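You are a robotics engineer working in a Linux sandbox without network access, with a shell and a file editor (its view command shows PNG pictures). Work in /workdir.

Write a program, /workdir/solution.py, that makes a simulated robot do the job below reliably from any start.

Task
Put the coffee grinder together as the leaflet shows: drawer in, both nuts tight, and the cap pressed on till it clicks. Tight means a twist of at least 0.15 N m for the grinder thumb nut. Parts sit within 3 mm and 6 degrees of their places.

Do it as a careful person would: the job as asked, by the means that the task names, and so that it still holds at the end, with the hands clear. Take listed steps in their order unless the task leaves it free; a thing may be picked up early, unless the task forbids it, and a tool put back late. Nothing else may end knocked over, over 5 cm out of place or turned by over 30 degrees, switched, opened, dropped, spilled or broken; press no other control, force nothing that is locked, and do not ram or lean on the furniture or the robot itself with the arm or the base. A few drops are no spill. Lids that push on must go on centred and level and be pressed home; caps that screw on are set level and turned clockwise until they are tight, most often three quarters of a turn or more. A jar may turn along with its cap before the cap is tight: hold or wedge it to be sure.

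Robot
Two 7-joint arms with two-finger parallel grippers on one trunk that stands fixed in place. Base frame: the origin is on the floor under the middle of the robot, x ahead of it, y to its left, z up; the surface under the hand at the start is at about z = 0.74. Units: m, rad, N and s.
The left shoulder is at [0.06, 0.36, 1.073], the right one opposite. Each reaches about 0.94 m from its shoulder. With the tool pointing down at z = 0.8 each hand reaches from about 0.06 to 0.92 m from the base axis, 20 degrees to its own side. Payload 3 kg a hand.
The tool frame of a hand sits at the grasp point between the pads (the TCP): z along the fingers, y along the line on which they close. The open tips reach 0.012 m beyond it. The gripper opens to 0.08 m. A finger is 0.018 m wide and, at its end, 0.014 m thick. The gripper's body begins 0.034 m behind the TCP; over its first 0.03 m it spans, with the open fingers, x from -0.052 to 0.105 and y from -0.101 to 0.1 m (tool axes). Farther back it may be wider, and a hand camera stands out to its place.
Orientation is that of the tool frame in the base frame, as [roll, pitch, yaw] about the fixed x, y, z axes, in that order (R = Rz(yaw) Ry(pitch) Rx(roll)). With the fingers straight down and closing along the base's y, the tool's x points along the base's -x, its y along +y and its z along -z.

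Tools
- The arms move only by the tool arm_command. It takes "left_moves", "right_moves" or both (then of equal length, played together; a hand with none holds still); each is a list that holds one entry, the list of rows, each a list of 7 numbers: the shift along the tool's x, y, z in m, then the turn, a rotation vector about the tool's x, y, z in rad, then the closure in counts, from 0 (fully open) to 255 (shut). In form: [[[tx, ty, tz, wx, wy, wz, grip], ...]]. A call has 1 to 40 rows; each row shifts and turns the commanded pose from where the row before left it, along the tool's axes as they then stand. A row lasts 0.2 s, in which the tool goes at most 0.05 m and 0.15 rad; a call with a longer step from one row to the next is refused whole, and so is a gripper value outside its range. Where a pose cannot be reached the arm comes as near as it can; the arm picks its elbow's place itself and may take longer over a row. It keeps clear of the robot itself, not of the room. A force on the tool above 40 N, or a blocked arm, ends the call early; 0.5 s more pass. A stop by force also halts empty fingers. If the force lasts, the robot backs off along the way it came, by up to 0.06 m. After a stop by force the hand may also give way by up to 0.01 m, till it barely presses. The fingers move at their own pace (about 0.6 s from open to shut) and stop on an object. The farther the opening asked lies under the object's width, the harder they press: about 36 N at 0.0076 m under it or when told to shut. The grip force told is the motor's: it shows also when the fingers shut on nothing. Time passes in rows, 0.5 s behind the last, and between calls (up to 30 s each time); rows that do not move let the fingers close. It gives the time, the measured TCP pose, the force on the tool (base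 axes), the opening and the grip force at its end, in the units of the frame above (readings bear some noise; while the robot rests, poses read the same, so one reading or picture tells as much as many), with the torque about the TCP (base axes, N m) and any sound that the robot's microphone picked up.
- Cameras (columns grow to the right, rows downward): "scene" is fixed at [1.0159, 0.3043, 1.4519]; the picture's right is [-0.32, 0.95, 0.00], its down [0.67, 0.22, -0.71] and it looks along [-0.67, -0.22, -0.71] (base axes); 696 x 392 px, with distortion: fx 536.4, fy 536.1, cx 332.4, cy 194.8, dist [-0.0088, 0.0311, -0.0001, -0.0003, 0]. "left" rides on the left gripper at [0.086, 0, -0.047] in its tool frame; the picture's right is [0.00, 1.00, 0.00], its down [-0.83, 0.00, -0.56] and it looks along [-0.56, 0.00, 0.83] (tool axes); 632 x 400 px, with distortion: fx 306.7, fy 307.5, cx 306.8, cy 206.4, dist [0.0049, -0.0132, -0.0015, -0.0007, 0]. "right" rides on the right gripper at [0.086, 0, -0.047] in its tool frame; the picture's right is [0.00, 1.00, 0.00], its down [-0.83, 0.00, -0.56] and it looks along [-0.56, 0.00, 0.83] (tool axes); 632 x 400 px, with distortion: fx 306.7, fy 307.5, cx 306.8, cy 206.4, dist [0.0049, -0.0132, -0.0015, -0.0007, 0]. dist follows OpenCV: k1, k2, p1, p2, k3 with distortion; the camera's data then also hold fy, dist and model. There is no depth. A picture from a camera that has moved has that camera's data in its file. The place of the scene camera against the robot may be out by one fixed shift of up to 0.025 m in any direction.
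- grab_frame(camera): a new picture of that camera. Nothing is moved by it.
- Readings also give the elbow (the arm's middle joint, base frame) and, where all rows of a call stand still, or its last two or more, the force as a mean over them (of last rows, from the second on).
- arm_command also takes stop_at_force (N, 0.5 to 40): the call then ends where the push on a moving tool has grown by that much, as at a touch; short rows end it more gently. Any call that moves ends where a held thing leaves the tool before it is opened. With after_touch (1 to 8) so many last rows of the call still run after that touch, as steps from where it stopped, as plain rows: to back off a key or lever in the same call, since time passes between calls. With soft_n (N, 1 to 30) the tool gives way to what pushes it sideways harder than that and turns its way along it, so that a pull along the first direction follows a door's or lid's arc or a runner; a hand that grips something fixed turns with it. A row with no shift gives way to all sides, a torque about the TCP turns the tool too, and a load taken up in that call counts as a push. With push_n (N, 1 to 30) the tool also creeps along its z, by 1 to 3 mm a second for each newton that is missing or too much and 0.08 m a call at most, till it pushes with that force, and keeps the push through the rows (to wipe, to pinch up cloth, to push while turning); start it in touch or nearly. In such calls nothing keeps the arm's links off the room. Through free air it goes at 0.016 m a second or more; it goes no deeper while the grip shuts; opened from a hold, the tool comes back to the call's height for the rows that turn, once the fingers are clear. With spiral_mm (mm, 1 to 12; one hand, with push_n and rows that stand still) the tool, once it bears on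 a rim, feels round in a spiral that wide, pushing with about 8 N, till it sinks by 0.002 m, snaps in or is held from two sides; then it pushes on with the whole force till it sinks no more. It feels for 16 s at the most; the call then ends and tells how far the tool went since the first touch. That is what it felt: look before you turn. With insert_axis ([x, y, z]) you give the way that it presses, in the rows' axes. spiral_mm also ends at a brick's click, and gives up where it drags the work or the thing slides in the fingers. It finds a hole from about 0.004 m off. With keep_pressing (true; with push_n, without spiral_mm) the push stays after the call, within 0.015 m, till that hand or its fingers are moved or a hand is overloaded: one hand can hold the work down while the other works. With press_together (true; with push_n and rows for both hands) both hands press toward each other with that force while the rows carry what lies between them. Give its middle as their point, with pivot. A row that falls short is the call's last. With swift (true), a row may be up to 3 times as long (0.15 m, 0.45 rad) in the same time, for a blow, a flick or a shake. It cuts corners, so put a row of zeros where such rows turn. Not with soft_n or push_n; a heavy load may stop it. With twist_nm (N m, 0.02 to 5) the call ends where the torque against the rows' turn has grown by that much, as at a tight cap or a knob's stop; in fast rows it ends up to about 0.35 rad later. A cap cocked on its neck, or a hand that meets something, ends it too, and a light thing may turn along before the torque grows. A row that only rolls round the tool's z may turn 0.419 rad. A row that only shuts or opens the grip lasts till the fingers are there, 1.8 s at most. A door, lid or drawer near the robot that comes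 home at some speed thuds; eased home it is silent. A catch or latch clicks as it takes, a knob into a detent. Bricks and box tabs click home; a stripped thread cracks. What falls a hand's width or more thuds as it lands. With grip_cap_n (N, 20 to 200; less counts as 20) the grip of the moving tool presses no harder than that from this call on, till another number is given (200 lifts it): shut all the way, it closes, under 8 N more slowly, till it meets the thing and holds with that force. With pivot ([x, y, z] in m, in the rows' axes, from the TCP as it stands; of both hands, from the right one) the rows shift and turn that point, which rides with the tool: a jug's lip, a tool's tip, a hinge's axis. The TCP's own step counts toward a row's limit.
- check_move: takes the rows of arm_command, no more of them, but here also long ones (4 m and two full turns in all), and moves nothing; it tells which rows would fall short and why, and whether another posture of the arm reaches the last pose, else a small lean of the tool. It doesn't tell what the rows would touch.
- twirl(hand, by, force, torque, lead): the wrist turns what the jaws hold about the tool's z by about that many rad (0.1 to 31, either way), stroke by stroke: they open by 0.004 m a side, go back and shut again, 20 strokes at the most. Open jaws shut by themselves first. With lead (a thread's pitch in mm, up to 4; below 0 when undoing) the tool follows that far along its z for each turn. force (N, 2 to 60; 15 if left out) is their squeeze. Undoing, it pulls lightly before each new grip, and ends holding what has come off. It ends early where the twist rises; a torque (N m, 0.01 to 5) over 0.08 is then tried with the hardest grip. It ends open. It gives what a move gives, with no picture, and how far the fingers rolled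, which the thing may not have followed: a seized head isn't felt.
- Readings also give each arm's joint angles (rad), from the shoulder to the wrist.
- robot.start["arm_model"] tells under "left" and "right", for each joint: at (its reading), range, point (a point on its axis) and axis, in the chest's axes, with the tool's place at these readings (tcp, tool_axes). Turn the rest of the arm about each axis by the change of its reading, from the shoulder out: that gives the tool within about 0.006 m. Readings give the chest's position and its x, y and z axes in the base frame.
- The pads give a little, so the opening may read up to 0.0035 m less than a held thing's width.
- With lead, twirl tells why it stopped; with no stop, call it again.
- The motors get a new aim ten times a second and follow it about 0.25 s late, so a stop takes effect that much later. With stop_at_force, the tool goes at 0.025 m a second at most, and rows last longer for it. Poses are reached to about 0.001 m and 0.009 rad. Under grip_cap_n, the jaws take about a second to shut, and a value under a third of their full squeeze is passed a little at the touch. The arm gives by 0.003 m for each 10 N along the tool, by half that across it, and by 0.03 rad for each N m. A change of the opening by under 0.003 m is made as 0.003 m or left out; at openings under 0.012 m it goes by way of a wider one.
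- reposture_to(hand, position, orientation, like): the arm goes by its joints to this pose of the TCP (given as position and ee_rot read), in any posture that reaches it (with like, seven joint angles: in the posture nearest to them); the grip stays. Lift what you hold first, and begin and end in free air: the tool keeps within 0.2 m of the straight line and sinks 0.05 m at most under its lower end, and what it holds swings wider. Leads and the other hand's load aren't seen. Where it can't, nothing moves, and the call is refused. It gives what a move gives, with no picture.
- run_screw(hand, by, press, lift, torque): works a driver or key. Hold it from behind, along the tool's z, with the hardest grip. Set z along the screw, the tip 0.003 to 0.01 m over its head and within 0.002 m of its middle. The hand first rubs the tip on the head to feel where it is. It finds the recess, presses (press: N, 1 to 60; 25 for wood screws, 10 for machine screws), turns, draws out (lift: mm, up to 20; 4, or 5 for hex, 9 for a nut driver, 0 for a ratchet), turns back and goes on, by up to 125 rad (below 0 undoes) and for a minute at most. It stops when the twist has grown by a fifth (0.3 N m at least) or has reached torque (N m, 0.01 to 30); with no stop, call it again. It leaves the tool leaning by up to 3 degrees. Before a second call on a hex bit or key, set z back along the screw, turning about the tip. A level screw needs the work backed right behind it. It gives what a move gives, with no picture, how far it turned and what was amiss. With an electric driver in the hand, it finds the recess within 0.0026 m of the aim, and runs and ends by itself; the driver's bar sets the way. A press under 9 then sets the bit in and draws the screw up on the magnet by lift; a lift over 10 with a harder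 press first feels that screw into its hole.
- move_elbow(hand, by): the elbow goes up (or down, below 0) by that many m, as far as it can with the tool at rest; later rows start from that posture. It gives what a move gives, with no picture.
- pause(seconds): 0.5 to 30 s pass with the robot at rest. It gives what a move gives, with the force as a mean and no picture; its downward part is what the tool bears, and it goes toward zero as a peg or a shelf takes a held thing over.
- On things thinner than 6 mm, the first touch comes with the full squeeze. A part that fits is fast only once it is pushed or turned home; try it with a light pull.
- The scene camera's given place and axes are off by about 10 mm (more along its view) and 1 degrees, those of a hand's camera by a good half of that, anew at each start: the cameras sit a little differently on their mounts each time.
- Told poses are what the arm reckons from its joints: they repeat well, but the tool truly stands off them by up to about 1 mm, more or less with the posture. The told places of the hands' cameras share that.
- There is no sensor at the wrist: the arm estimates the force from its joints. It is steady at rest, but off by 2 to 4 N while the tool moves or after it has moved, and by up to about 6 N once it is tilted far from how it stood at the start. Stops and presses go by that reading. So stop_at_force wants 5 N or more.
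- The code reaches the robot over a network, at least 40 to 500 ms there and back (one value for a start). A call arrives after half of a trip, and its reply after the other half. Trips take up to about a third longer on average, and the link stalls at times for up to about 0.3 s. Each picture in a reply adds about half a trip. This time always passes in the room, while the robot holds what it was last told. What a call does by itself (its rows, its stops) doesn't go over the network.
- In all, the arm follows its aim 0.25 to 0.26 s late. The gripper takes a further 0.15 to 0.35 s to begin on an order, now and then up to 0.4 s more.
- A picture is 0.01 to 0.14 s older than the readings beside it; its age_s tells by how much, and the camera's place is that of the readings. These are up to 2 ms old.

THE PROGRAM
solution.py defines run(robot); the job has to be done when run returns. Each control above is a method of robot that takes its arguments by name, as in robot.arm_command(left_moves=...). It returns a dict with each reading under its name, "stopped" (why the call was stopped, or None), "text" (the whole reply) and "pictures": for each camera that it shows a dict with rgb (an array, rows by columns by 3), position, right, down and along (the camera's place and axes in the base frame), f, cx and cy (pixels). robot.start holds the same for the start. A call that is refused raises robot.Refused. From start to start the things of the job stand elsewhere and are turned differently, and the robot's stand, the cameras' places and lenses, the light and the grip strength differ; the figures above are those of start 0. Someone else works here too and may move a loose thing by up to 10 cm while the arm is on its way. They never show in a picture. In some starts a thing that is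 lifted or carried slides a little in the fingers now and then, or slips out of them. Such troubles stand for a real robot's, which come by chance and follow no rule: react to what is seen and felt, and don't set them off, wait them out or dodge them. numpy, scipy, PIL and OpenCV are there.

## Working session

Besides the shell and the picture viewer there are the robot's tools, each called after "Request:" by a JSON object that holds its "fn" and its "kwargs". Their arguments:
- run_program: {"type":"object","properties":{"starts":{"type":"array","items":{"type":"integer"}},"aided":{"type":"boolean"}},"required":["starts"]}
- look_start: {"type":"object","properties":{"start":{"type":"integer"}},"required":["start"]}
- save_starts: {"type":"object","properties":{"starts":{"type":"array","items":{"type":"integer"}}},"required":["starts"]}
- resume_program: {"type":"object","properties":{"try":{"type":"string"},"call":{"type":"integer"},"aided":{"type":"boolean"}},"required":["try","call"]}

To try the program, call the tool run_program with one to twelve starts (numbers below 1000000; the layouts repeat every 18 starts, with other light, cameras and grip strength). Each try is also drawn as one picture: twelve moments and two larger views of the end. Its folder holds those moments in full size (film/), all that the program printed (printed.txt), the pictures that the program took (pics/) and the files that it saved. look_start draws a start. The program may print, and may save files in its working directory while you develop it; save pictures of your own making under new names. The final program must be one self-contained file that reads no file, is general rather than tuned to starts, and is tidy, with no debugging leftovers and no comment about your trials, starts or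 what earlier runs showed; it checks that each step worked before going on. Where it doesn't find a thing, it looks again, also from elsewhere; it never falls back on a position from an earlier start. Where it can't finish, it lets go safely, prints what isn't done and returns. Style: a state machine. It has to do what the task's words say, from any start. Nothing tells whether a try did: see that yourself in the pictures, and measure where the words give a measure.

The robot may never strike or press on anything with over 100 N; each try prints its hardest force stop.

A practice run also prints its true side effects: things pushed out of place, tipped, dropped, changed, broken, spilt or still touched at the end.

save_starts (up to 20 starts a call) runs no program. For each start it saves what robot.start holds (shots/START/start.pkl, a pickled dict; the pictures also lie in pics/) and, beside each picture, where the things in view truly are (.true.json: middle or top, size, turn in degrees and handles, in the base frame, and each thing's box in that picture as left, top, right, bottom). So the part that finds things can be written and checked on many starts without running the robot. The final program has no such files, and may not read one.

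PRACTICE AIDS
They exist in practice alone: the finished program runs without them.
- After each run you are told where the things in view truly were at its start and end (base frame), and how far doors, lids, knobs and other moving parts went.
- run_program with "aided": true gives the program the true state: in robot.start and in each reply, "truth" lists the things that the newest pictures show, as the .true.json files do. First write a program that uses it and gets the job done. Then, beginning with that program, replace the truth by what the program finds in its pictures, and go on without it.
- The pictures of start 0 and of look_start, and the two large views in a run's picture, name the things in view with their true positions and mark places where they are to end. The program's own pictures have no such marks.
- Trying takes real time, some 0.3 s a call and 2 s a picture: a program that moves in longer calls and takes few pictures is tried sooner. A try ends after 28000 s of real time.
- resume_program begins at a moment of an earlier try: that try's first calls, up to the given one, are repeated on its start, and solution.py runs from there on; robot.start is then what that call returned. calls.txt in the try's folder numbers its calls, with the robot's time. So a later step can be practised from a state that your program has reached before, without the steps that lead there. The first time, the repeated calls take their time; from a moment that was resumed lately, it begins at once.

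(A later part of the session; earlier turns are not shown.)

View /workdir/v/scenes0.png

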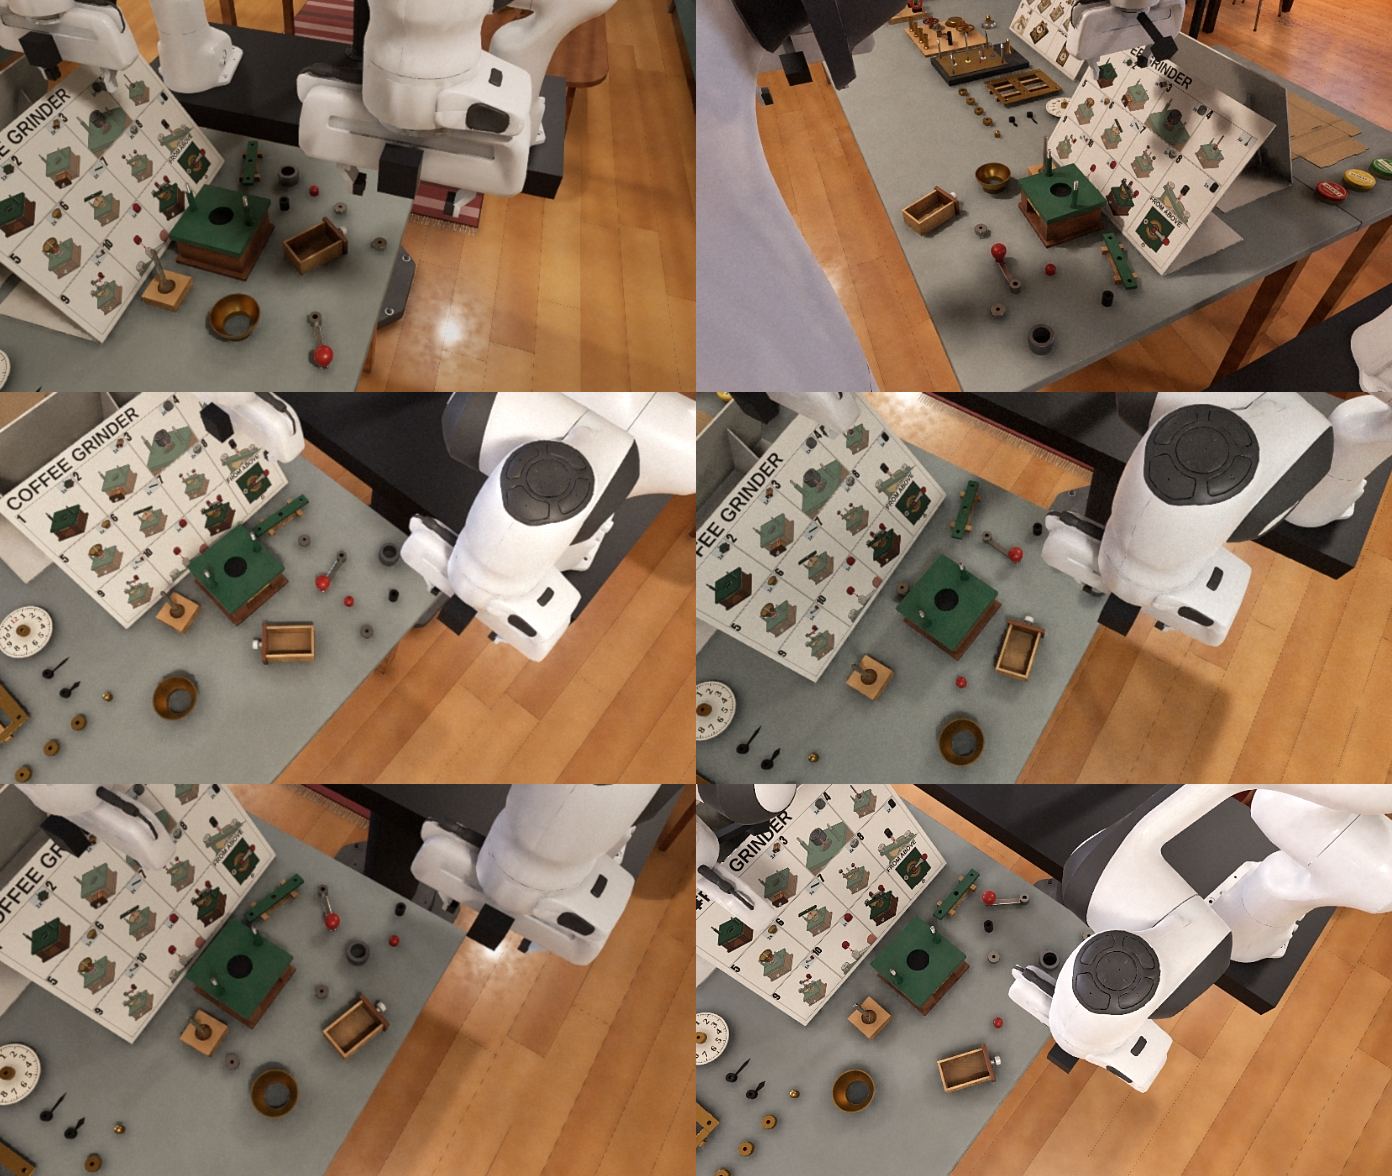

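View /workdir/v/scenes1.png

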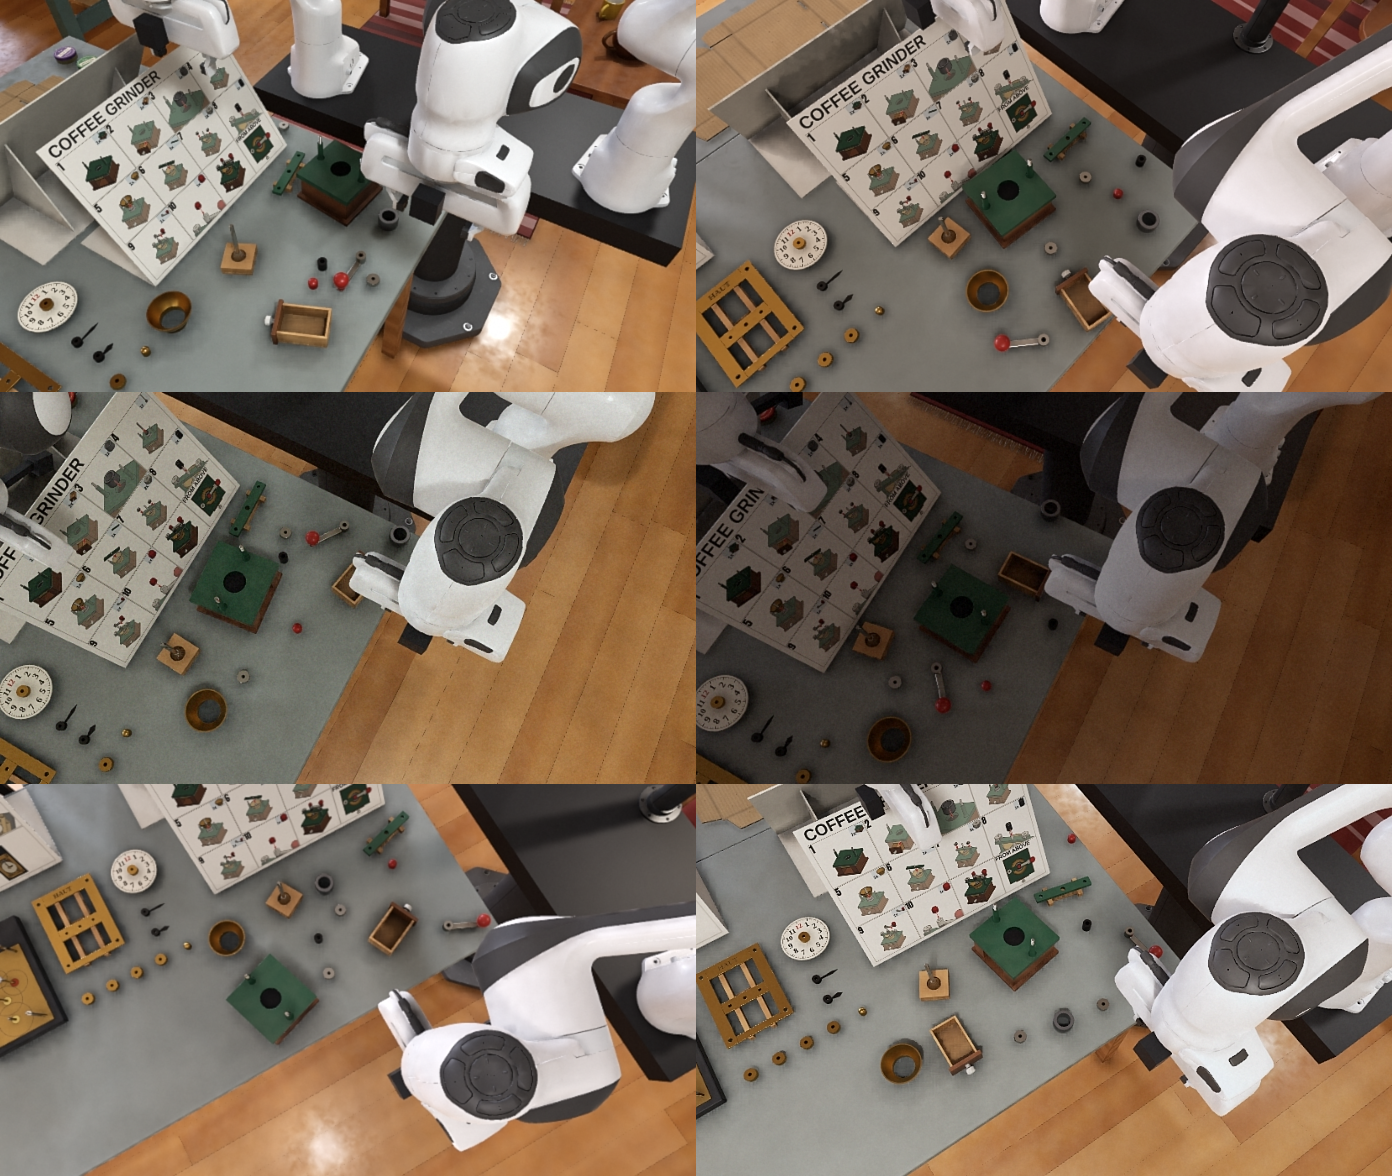

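View /workdir/v/scenes2.png

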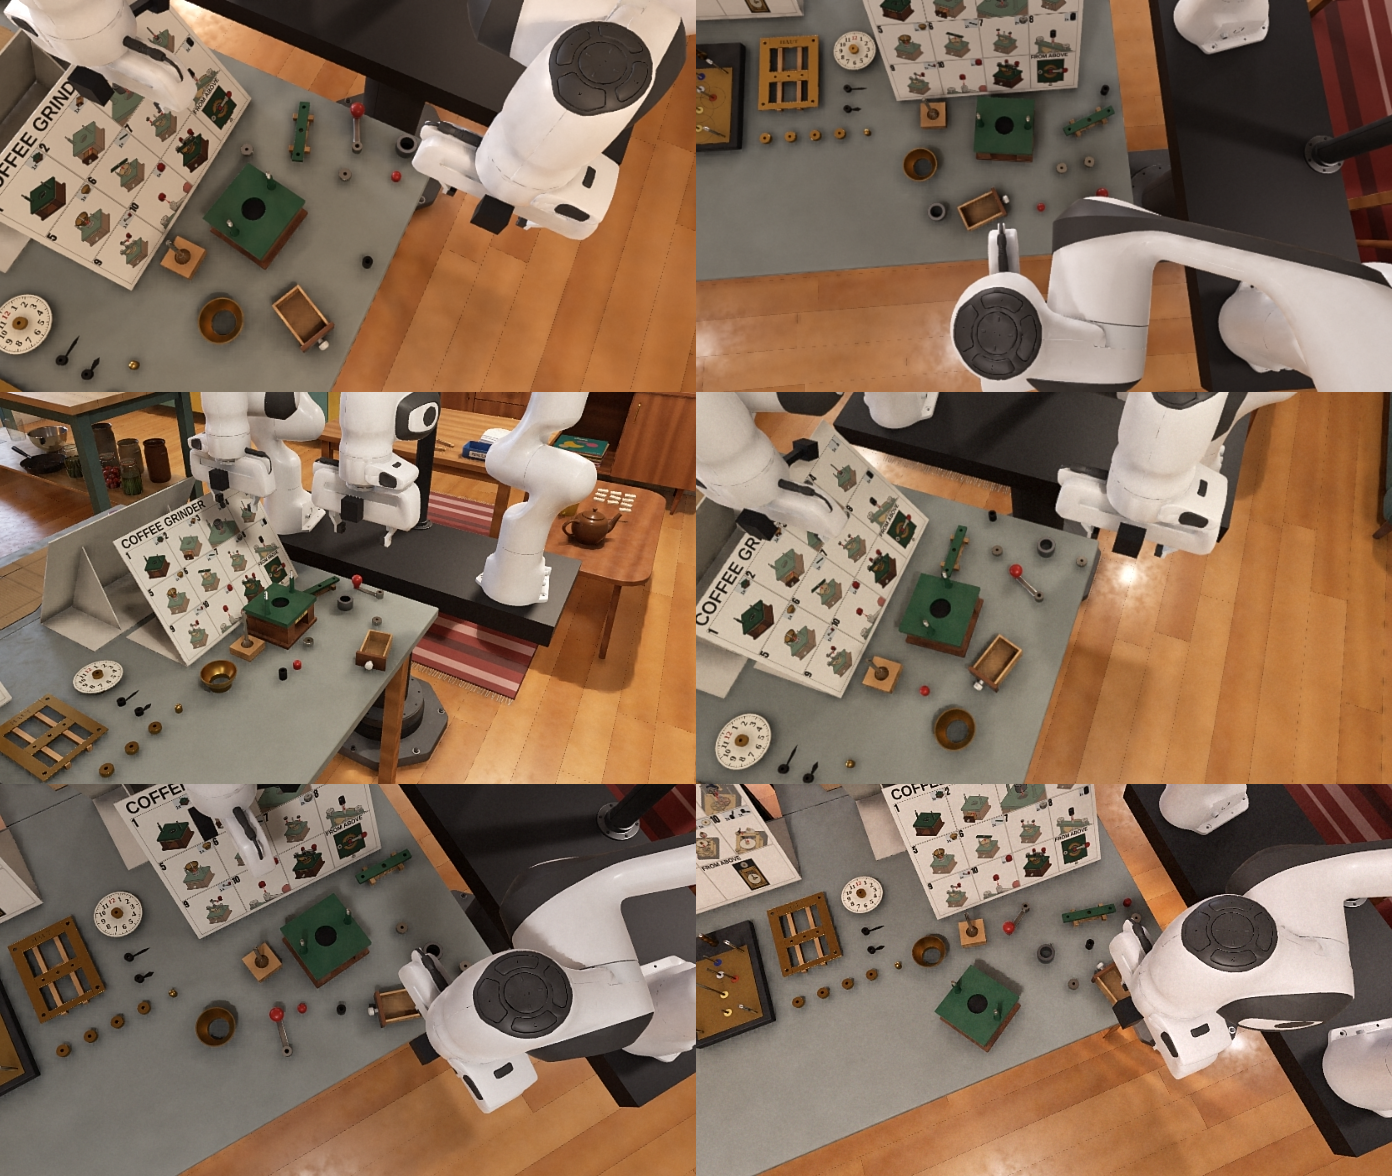

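```bash
cd /workdir; cat > explore_lib.py <<'E'
import numpy as np, cv2, time, pickle
from scipy.spatial.transform import Rotation as Rot
def pose(r,h):
    return np.array(r[h+'_position']), Rot.from_euler('xyz',r[h+'_ee_rot']).as_matrix()
def rows_to(p0,R0,p1,R1,grip,step=0.04,astep=0.14):
    w=Rot.from_matrix(R0.T@R1).as_rotvec()
    n=max(1,int(np.ceil(max(np.linalg.norm(p1-p0)/step,np.linalg.norm(w)/astep))))
    rows=[];R=R0
    for i in range(n):
        rows.append([*map(float,R.T@(p1-p0)/n),*map(float,w/n),grip]); R=R@Rot.from_rotvec(w/n).as_matrix()
    return rows
def down(yaw):
    return Rot.from_euler('xyz',[np.pi,0,np.pi+yaw]).as_matrix()
CAMP=np.array([0.086,0,-0.047]); CAMR=np.array([[0,1,0],[-0.8278,0,-0.561],[-0.561,0,0.8278]]).T
def cam_pose(c,target,downhint):
    a=np.array(target,float)-c; a/=np.linalg.norm(a)
    d=np.array(downhint,float); d-=a*(a@d); d/=np.linalg.norm(d)
    Rc=np.array([np.cross(d,a),d,a]).T
    R=Rc@CAMR.T
    U,_,V=np.linalg.svd(R);R=U@V
    return c-R@CAMP,R
class X:
    def __init__(s,robot): s.robot=robot; s.r=robot.start; s.g={'left':0,'right':0}
    def go(s,h,p,R,**k):
        p0,R0=pose(s.r,h); rows=rows_to(p0,R0,np.array(p,float),R,s.g[h],k.pop('step',0.04))
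        for i in range(0,len(rows),40):
            t=time.time()
            s.r=s.robot.arm_command(**{h+'_moves':[rows[i:i+40]]},**k)
        p1,R1=pose(s.r,h)
        print('go',h,np.round(p,4),'err',np.round(p1-p,4),np.round(Rot.from_matrix(R1@R.T).as_rotvec(),3),s.r['stopped'],list(s.r['pictures']),'t',s.r['t'],'F',s.r[h+'_wrist_force'],'q',s.r[h+'_joint angles'],round(time.time()-t,1))
        return s.r
    def grab(s,c):
        r=s.robot.grab_frame(camera=c); return r
E
cat explore_lib.py > solution.py; cat >> solution.py <<'E'
def run(robot):
    x=X(robot)
    print([a for a in dir(robot) if not a.startswith('_')])
    x.go('right',[0.4,-0.5,1.2],down(0))
    print(x.r['text'])
    n=np.array([0,0.81,0.59]); up=np.array([0,-0.59,0.81]); c=np.array([0.533,-0.232,0.873])
    first=True
    for dx,du,d in [(0,0,0.30),(0.11,0.07,0.16),(0.0,0.07,0.16),(-0.11,0.07,0.16),(-0.11,-0.02,0.17),(0,-0.02,0.17),(0.11,-0.02,0.17),(0.11,-0.11,0.19),(0,-0.11,0.2),(-0.11,-0.11,0.2)]:
        t=c+np.array([dx,0,0])+du*up
        nn=n if du>-0.1 else np.array([0,0.6,0.8])
        p,R=cam_pose(t+nn*d,t,up)
        x.go('left',p,R)
        r=x.grab('left')
        if first: print(r.keys(),r['text']); first=False
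E
```

```text
(no output)
```

Request:
{"fn": "run_program", "kwargs": {"starts": [0], "aided": true}}

```text
start 0: the program ran to its end; ended at 23 s after 21 calls; force stops 0; side effects: none; picture: runs/003_start0/film.png
truly, at the start (base frame, m): grinder case middle [0.513, -0.052, 0.805], turned -90.0 degrees; grounds drawer middle [0.476, 0.104, 0.758], turned -127.0 degrees; grinding ring middle [0.33, -0.009, 0.752], turned -113.0 degrees; grinder spindle middle [0.632, -0.095, 0.798], turned 180.0 degrees; brass hopper middle [0.654, 0.035, 0.758], turned -9.0 degrees; green bridge middle [0.32, -0.092, 0.756], turned -161.0 degrees; black spacer middle [0.4, 0.01, 0.75], turned 27.0 degrees; grinder crank middle [0.643, 0.161, 0.759], turned 29.0 degrees; grinder thumb nut middle [0.439, 0.199, 0.747], turned 69.0 degrees; grinder thumb nut middle [0.38, 0.111, 0.747], turned -43.0 degrees; red dome cap middle [0.349, 0.049, 0.748], turned 176.0 degrees; grinder leaflet middle [0.533, -0.242, 0.873], turned -179.0 degrees; box leaflet middle [0.58, -0.456, 0.873], turned 0.0 degrees; spindle block middle [0.632, -0.095, 0.75], turned 180.0 degrees; bridge rest middle [0.32, -0.092, 0.746], turned -161.0 degrees; enamel clock face middle [0.845, -0.275, 0.754], turned 180.0 degrees
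truly, at the end (base frame, m): grinder case middle [0.513, -0.052, 0.805], turned -90.0 degrees; grounds drawer middle [0.476, 0.104, 0.758], turned -127.0 degrees; grinding ring middle [0.33, -0.009, 0.752], turned -113.0 degrees; grinder spindle middle [0.632, -0.095, 0.798], turned 180.0 degrees; brass hopper middle [0.654, 0.035, 0.758], turned -9.0 degrees; green bridge middle [0.32, -0.092, 0.756], turned -161.0 degrees; black spacer middle [0.4, 0.01, 0.75], turned 27.0 degrees; grinder crank middle [0.643, 0.161, 0.759], turned 29.0 degrees; grinder thumb nut middle [0.439, 0.199, 0.747], turned 69.0 degrees; grinder thumb nut middle [0.38, 0.111, 0.747], turned -43.0 degrees; red dome cap middle [0.349, 0.049, 0.748], turned 176.0 degrees; grinder leaflet middle [0.533, -0.242, 0.873], turned -179.0 degrees; bridge rest middle [0.32, -0.092, 0.746], turned -161.0 degrees; spindle block middle [0.632, -0.095, 0.75], turned 180.0 degrees; box leaflet middle [0.58, -0.456, 0.873], turned 0.0 degrees; centre cap middle [0.82, -0.075, 0.748], turned 180.0 degrees
 -1.3]
left_moment: [-0.11, -0.09, 0.08]
left_finger_gap: 0.08
left_grip_force: 0.0
left_joint angles: [0.098, 0.131, 0.077, 1.859, -0.012, 1.154, 0.178]
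left_elbow: [0.182, 0.342, 1.3749]
right_position: [0.4013, -0.4986, 1.2005]
right_ee_rot: [3.141, 0.0, 3.141]
right_wrist_force: [-0.2, 1.4, -1.2]
right_moment: [-0.04, 0.11, -0.14]
right_finger_gap: 0.08
right_grip_force: 0.1
right_joint angles: [-0.065, -0.625, -0.241, 2.313, -0.143, 1.442, -0.243]
right_elbow: [-0.061, -0.3722, 1.3759]
right joints allow a turn about the tool's z of: [3.665, -4.363]
chest position: [-0.0, -0.0, 1.0728]
chest axes: [[1.0, 0.0, 0.0], [0.0, 1.0, 0.0], [0.0, 0.0, 1.0]]
go left [ 0.533  -0.0858  1.0349] err [-0.0008 -0.0002 -0.0005] [ 0.004 -0.002 -0.004] None [] t 6.3 F [-1.8, 2.2, -2.1] q [0.307, 0.258, 0.429, 1.929, 0.218, 0.763, -1.007] 7.2
dict_keys(['stopped', 'text', 'taken', 'truth', 'pictures']) taken
go left [ 0.643  -0.2405  1.009 ] err [0.0012 0.0009 0.0009] [-0.002  0.001  0.007] None [] t 9.2 F [-0.2, 2.3, -0.2] q [0.604, 1.014, 0.33, 0.766, -0.03, 1.145, -0.806] 5.7
go left [ 0.533  -0.2405  1.009 ] err [ 0.0005  0.0005 -0.0008] [-0.003 -0.001 -0.004] None [] t 11.6 F [0.3, 1.7, -1.3] q [0.569, 0.634, 0.384, 1.454, 0.007, 0.822, -0.724] 4.7
go left [ 0.423  -0.2405  1.009 ] err [-0.001  -0.0008 -0.0002] [ 0.002  0.001 -0.002] None [] t 13.4 F [0.0, 1.9, -0.9] q [0.614, 0.426, 0.431, 1.792, 0.026, 0.67, -0.606] 3.6
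go left [ 0.423  -0.1793  0.942 ] err [ 0.0004 -0.0004  0.0001] [-0.001  0.001 -0.002] None [] t 14.9 F [-0.8, 2.0, -0.9] q [0.517, 0.393, 0.456, 2.039, 0.089, 0.473, -0.73] 3.8
go left [ 0.533  -0.1793  0.942 ] err [0.0006 0.0017 0.0003] [0.002 0.003 0.002] None [] t 16.5 F [-2.4, 1.4, 0.2] q [0.459, 0.578, 0.407, 1.728, 0.045, 0.63, -0.822] 2.4
go left [ 0.643  -0.1793  0.942 ] err [-0.0001  0.0001  0.0008] [-0.    -0.003  0.001] None [] t 18.1 F [-1.4, 0.9, -1.9] q [0.454, 0.841, 0.363, 1.264, -0.002, 0.846, -0.899] 3.7
go left [ 0.643  -0.1413  0.8931] err [-0.0001 -0.0006  0.0002] [-0.    -0.004  0.   ] None [] t 19.7 F [0.0, 2.6, -1.8] q [0.56, 0.902, 0.222, 1.178, -0.161, 1.044, -0.796] 2.4
go left [ 0.533  -0.1353  0.9011] err [ 0.      0.0015 -0.0012] [ 0.001 -0.004  0.003] None [] t 21.3 F [-0.2, 2.7, -2.1] q [0.607, 0.597, 0.223, 1.693, -0.127, 0.831, -0.691] 4.0
go left [ 0.423  -0.1353  0.9011] err [-0.0006 -0.0011  0.0018] [-0.003  0.006 -0.004] None [] t 23.0 F [-0.4, 1.9, -1.0] q [0.665, 0.412, 0.279, 2.0, -0.115, 0.71, -0.569] 3.7
```

```bash
cd /workdir; ls -R runs/003_start0 | head -60; head -c 2500 runs/003_start0/printed.txt; cat runs/003_start0/calls.txt
```

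```text
runs/003_start0:
calls.txt
film
film.png
pics
printed.txt
solution.py

runs/003_start0/film:
00_0s.png
01_0s.png
02_6s.png
03_6s.png
04_12s.png
05_12s.png
06_17s.png
07_17s.png
08_23s.png
09_23s.png
10_23s.png
11_23s.png

runs/003_start0/pics:
000_left.json
000_left.png
000_right.json
000_right.png
000_scene.json
000_scene.png
004_left.json
004_left.png
006_left.json
006_left.png
009_left.json
009_left.png
011_left.json
011_left.png
013_left.json
013_left.png
015_left.json
015_left.png
018_left.json
018_left.png
020_left.json
020_left.png
022_left.json
022_left.png
025_left.json
025_left.png
['Refused', 'start']
go right [ 0.4 -0.5  1.2] err [0.0013 0.0014 0.0005] [ 0.001 -0.    -0.001] None [] t 3.2 F [-0.2, 1.4, -1.2] q [-0.065, -0.625, -0.241, 2.313, -0.143, 1.442, -0.243] 7.5
t: 3.2
left_position: [0.6469, 0.2593, 1.0877]
left_ee_rot: [-3.141, -0.002, -3.141]
left_wrist_force: [-1.5, 1.2, -1.3]
left_moment: [-0.11, -0.09, 0.08]
left_finger_gap: 0.08
left_grip_force: 0.0
left_joint angles: [0.098, 0.131, 0.077, 1.859, -0.012, 1.154, 0.178]
left_elbow: [0.182, 0.342, 1.3749]
right_position: [0.4013, -0.4986, 1.2005]
right_ee_rot: [3.141, 0.0, 3.141]
right_wrist_force: [-0.2, 1.4, -1.2]
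right_moment: [-0.04, 0.11, -0.14]
right_finger_gap: 0.08
right_grip_force: 0.1
right_joint angles: [-0.065, -0.625, -0.241, 2.313, -0.143, 1.442, -0.243]
right_elbow: [-0.061, -0.3722, 1.3759]
right joints allow a turn about the tool's z of: [3.665, -4.363]
chest position: [-0.0, -0.0, 1.0728]
chest axes: [[1.0, 0.0, 0.0], [0.0, 1.0, 0.0], [0.0, 0.0, 1.0]]
go left [ 0.533  -0.0858  1.0349] err [-0.0008 -0.0002 -0.0005] [ 0.004 -0.002 -0.004] None [] t 6.3 F [-1.8, 2.2, -2.1] q [0.307, 0.258, 0.429, 1.929, 0.218, 0.763, -1.007] 7.2
dict_keys(['stopped', 'text', 'taken', 'truth', 'pictures']) taken
go left [ 0.643  -0.2405  1.009 ] err [0.0012 0.0009 0.0009] [-0.002  0.001  0.007] None [] t 9.2 F [-0.2, 2.3, -0.2] q [0.604, 1.014, 0.33, 0.766, -0.03, 1.145, -0.806] 5.7
go left [ 0.533  -0.2405  1.009 ] err [ 0.0005  0.0005 -0.0008] [-0.003 -0.001 -0.004] None [] t 11.6 F [0.3, 1.7, -1.3] q [0.569, 0.634, 0.384, 1.454, 0.007, 0.822, -0.724] 4.7
go left [ 0.423  -0.2405  1.009 ] err [-0.001  -0.0008 -0.0002] [ 0.002  0.001 -0.002] None [] t 13.4 F [0.0, 1.9, -0.9] q [0.614, 0.426, 0.431, 1.792, 0.026, 0.67, -0.606] 3.6
go left [ 0.423  -0.1793  0.942 ] err [ 0.0004 -0.0004  0.0001] [-0.001  0.001 -0.002] None [] t 14.9 F [-0.8, 2.0, -0.9] q [0.517, 0.393, 0.456, 2.039, 0.089, 0.473, -0.73] 3.8
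go left [ 0.533  -0.1793  0.942 ] err [0.0006 0.0017 0.0003] [0.002 0.003 0.002] None [] t 16.5 F [-2.4, 1.4, 0.2] q [0.459, 0.578, 0.407, 1.728, 0.045, 0.63, -0.822] 2.4
go left [ 0.643  -0.1793  0.942 ] err [-0.0001  0.0001  0.0008] [-0.    -0.003  0.001] None [] t 18.1 F [-1.4, 0.9, -1.9] q [0.454, 0.841, 0.363, 1.264, -0.002, 0.846, -0.899] 3.7
go left [ 0.643  -0.1413  0.8931] err [-0.0001 -0.0006  0.0002] [-0.    -0.004  0.   ] None [] t 19.7 F [0.0, 2.6, -1.8] q [0.56, 0.902, 0.222, 1.178, -0.161, 1.044, -0.796] 2.4
go left [ 0.533  -0.1353  0.9011] err [ 0.      0.01 3.2 s arm_command
2 6.3 s arm_command
3 6.5 s grab_frame
4 9.2 s arm_command
5 9.4 s grab_frame
6 11.6 s arm_command
7 11.8 s grab_frame
8 13.4 s arm_command
9 13.6 s grab_frame
10 14.9 s arm_command
11 15.1 s grab_frame
12 16.5 s arm_command
13 16.7 s grab_frame
14 18.1 s arm_command
15 18.3 s grab_frame
16 19.7 s arm_command
17 19.9 s grab_frame
18 21.3 s arm_command
19 21.5 s grab_frame
20 23.0 s arm_command
21 23.2 s grab_frame
```

```bash
cd /workdir; cat > mont.py <<'E'
import sys,cv2,numpy as np
# usage: mont.py out cols scale [rot] files...
out,cols,scale=sys.argv[1],int(sys.argv[2]),float(sys.argv[3]); fs=sys.argv[4:]
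rot=False
if fs[0]=='rot': rot=True; fs=fs[1:]
ims=[]
for f in fs:
    im=cv2.imread(f)
    if rot: im=im[::-1,::-1].copy()
    im=cv2.resize(im,None,fx=scale,fy=scale,interpolation=cv2.INTER_CUBIC if scale>1 else cv2.INTER_AREA)
    cv2.putText(im,f.split('/')[-1][:-4],(4,14),0,0.5,(0,255,255),1)
    ims.append(im)
h=max(i.shape[0] for i in ims);w=max(i.shape[1] for i in ims)
ims=[cv2.copyMakeBorder(i,0,h-i.shape[0],0,w-i.shape[1],0) for i in ims]
while len(ims)%cols: ims.append(np.zeros_like(ims[0]))
cv2.imwrite(out,np.vstack([np.hstack(ims[i:i+cols]) for i in range(0,len(ims),cols)]))
E
P=runs/003_start0/pics; python3 mont.py v/a.png 1 2.2 rot $P/004_left.png;  python3 mont.py v/b.png 2 1.5 rot $P/006_left.png $P/009_left.png $P/011_left.png $P/013_left.png; python3 mont.py v/c.png 2 1.5 rot $P/015_left.png $P/018_left.png $P/020_left.png $P/022_left.png $P/025_left.png
```

```text
(no output)
```

View /workdir/v/a.png

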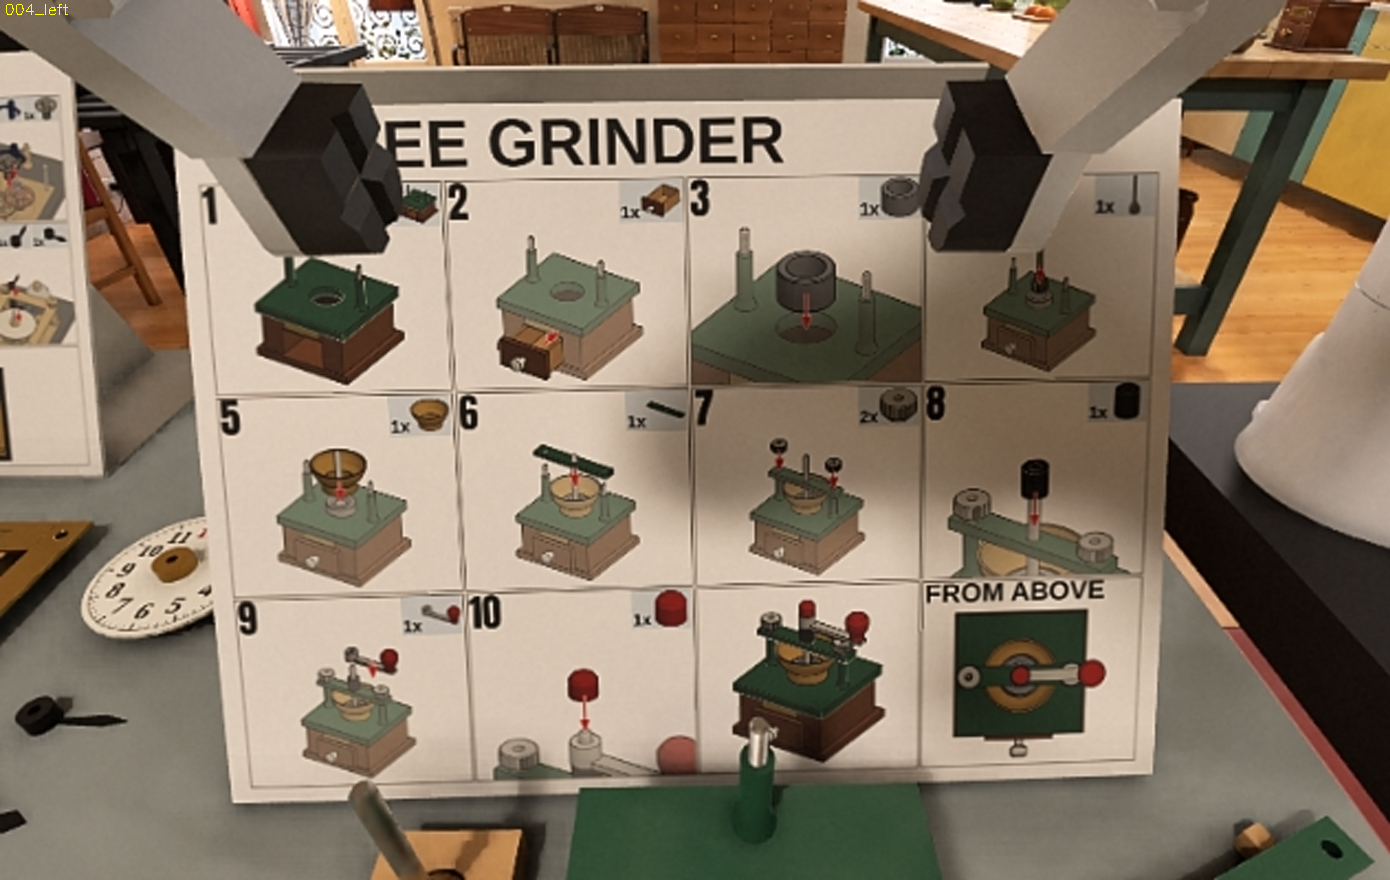

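View /workdir/v/b.png

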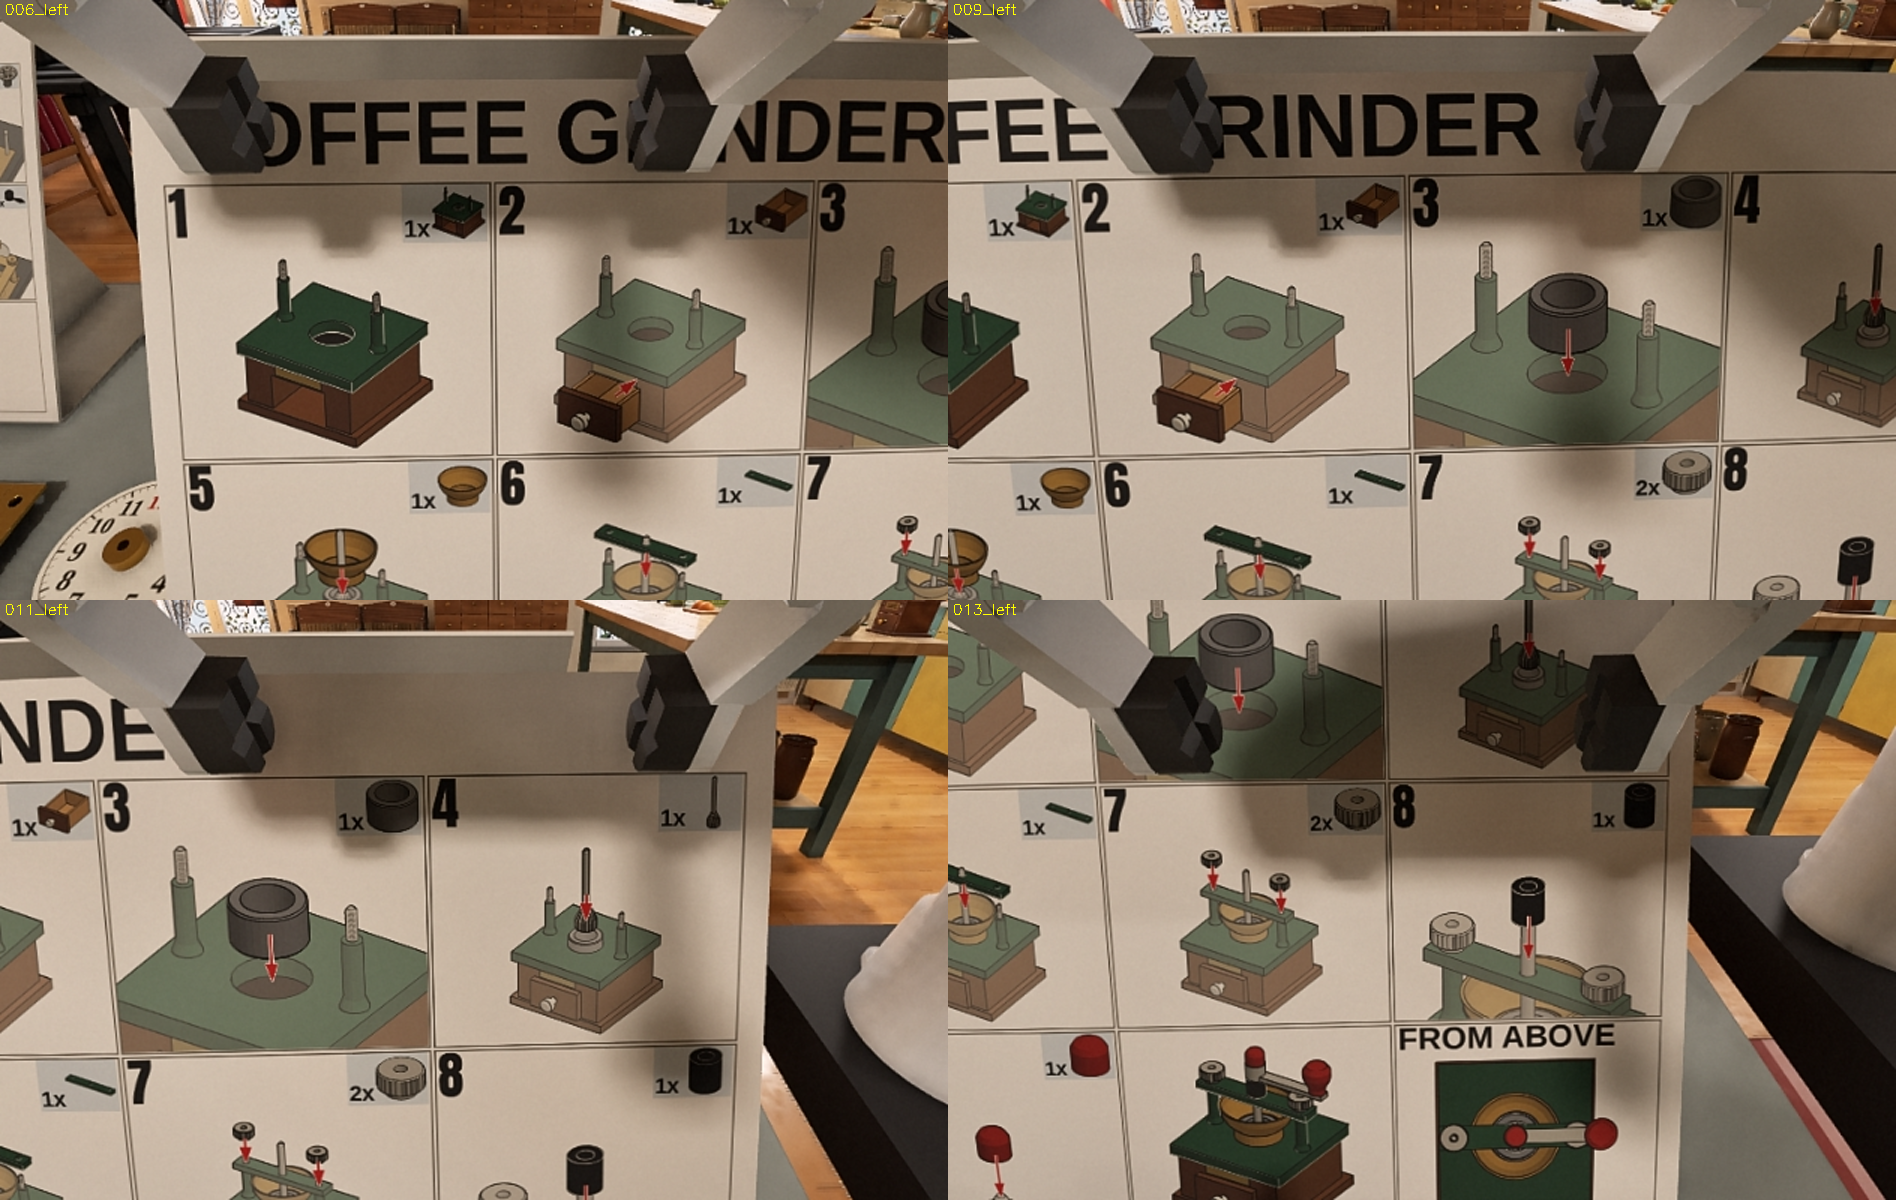

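View /workdir/v/c.png

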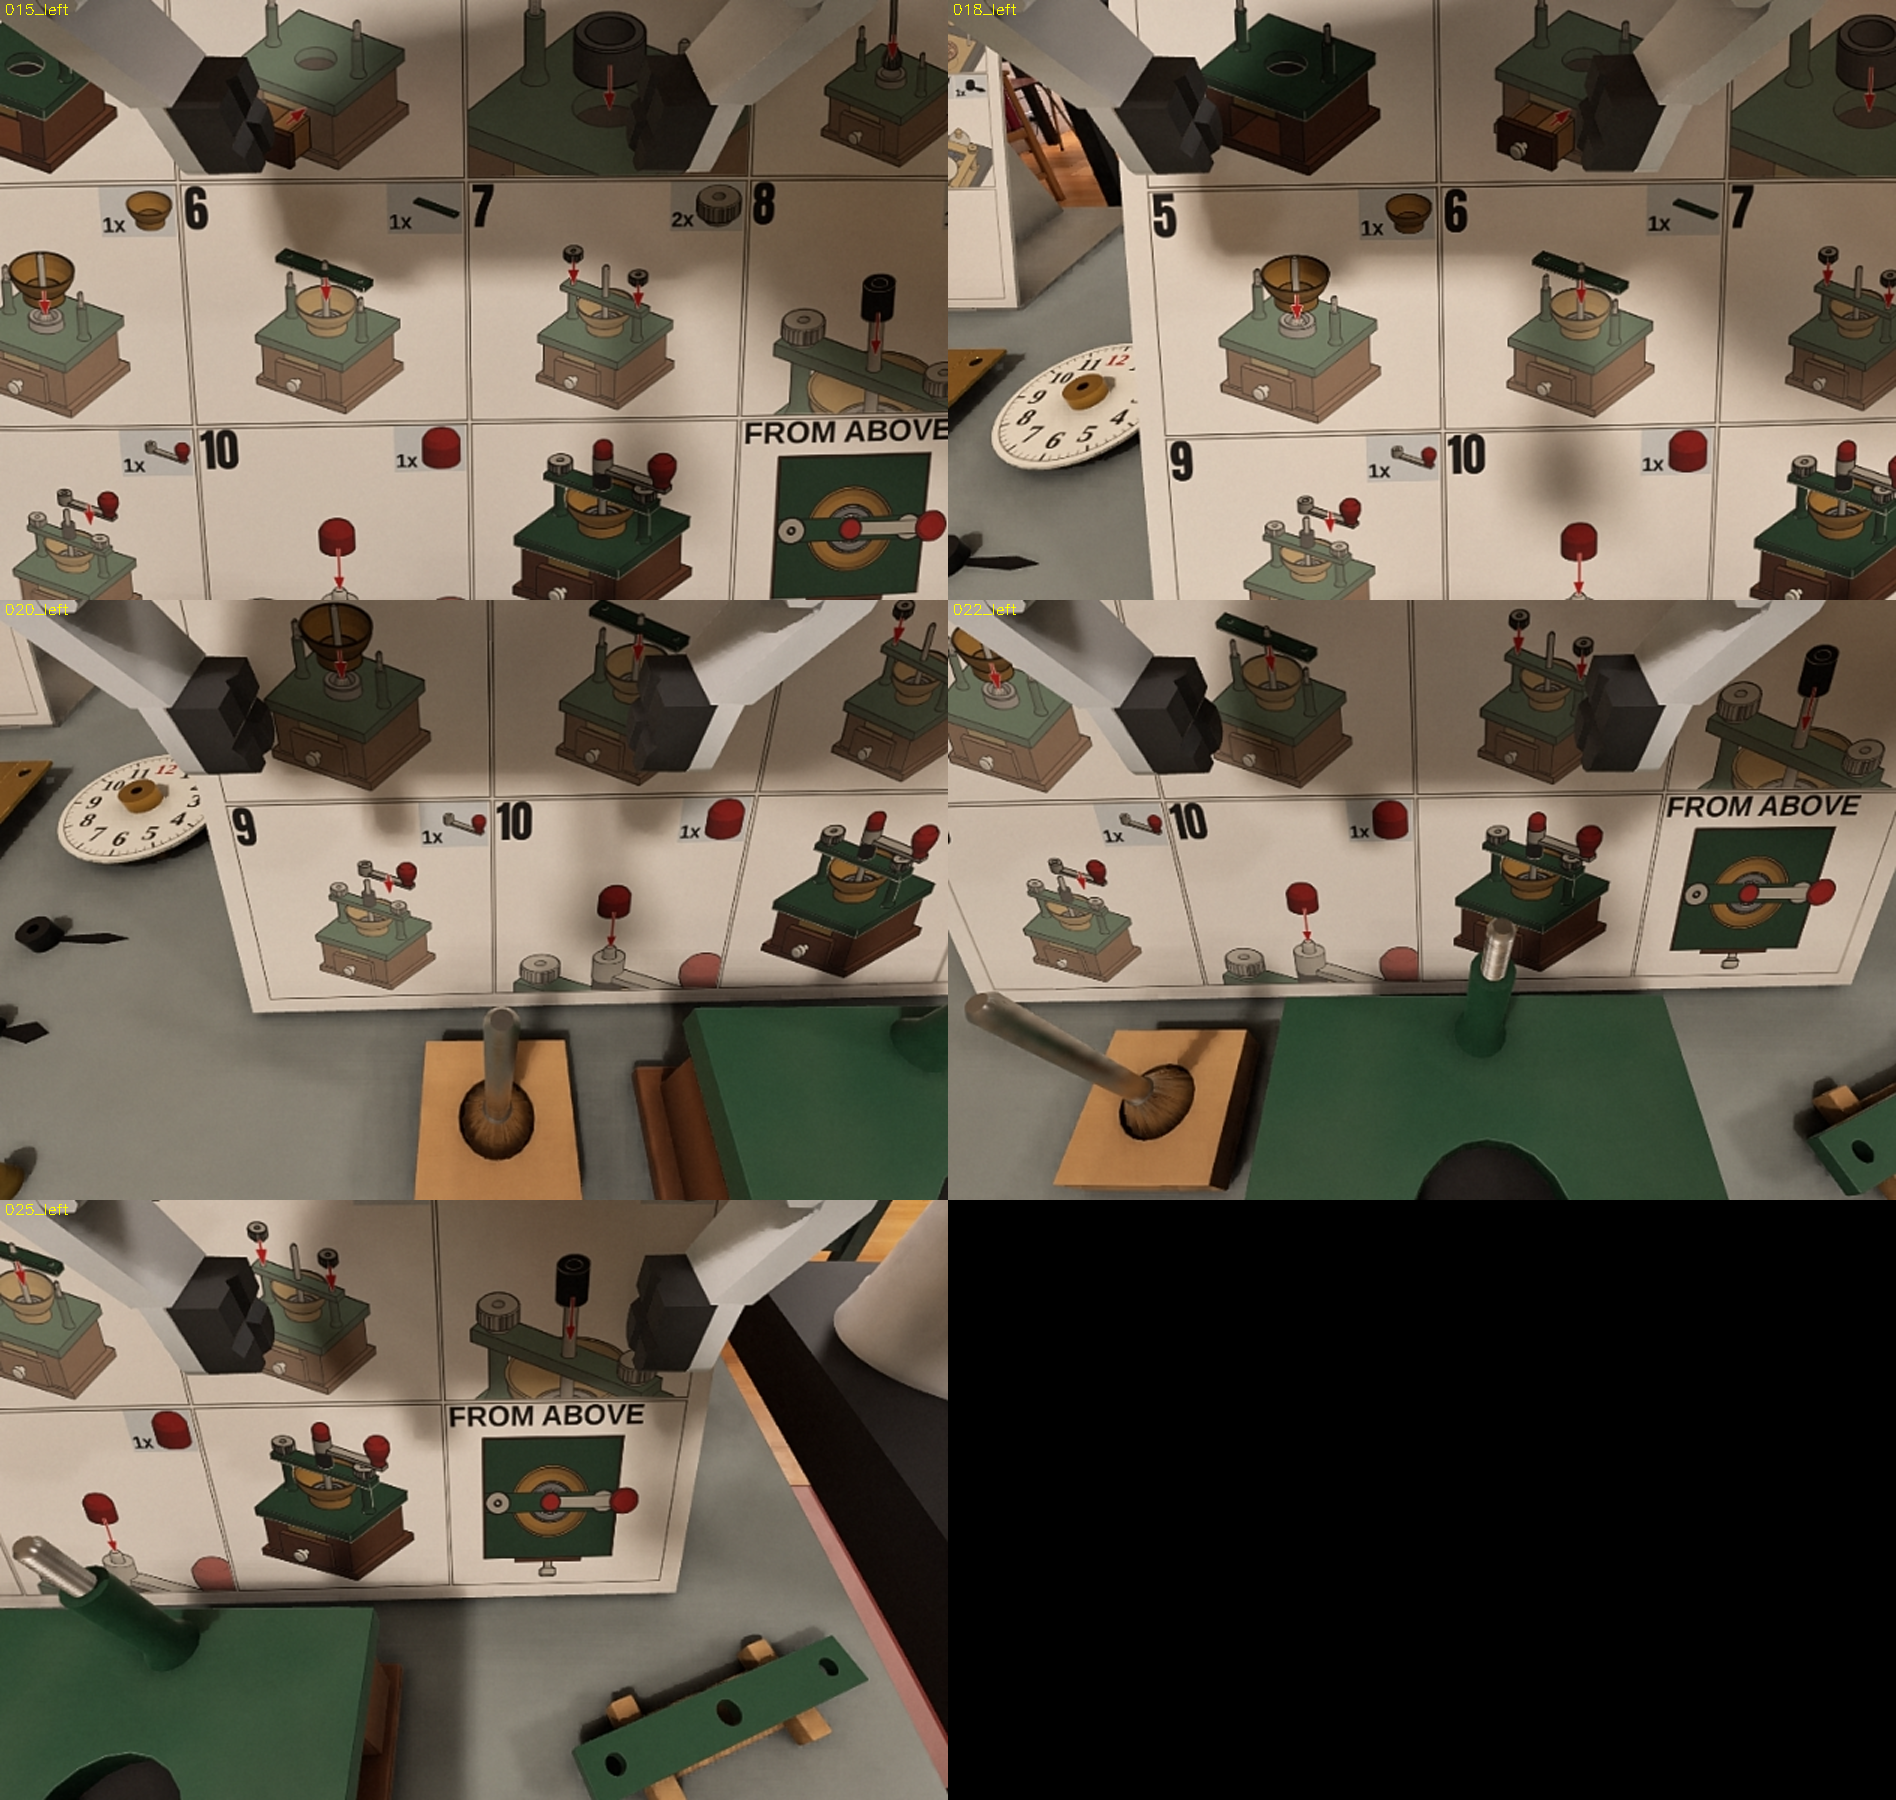

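```bash
cd /workdir; cat explore_lib.py > solution.py; cat >> solution.py <<'E'
def run(robot):
    x=X(robot)
    T={}
    for t in robot.start['truth']: T[t['name']]=np.array(t['centre'])
    print(robot.start['truth'])
    x.go('right',[0.4,-0.5,1.2],down(0))
    log=[]
    def look(p,R,tag):
        x.go('left',p,R)
        r=x.grab('left')
        log.append(dict(tag=tag,pic=r['pictures']['left'],r={k:v for k,v in x.r.items() if k!='pictures'}))
    def view(t,yaw,h,back,tag,pitch=0):
        R=down(yaw)@Rot.from_rotvec([0,pitch,0]).as_matrix()
        look(np.array([t[0],t[1],h])+down(yaw)[:,0]*back,R,tag)
    c=T['grinder case']
    for yaw,h,b in [(0,1.0,0),(0,0.90,0),(-1.57,0.9,0),(-0.8,0.92,0.02),(-2.4,0.92,0.02),(-3.1,0.92,0.0),(0,0.92,0.1)]:
        view(c,yaw,h,b,'case')
    pickle.dump(log,open('log.pkl','wb'))
    for n,yaws,h,b in [('grounds drawer',[-0.6,-2.2],0.86,0.0),('brass hopper',[-1.0],0.82,0),('grinder crank',[-1.0],0.80,0),('grinding ring',[-1.0],0.80,0),('red dome cap',[-1.0],0.79,0),('grinder thumb nut',[-1.0],0.78,0),('black spacer',[-0.1],0.81,0)]:
        p,R=pose(x.r,'left'); x.go('left',[p[0],p[1],0.92],R)
        for yaw in yaws:
            x.go('left',[T[n][0],T[n][1],0.92],down(yaw))
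            view(T[n],yaw,h,b,n)
    pickle.dump(log,open('log.pkl','wb'))
E
```

```text
(no output)
```

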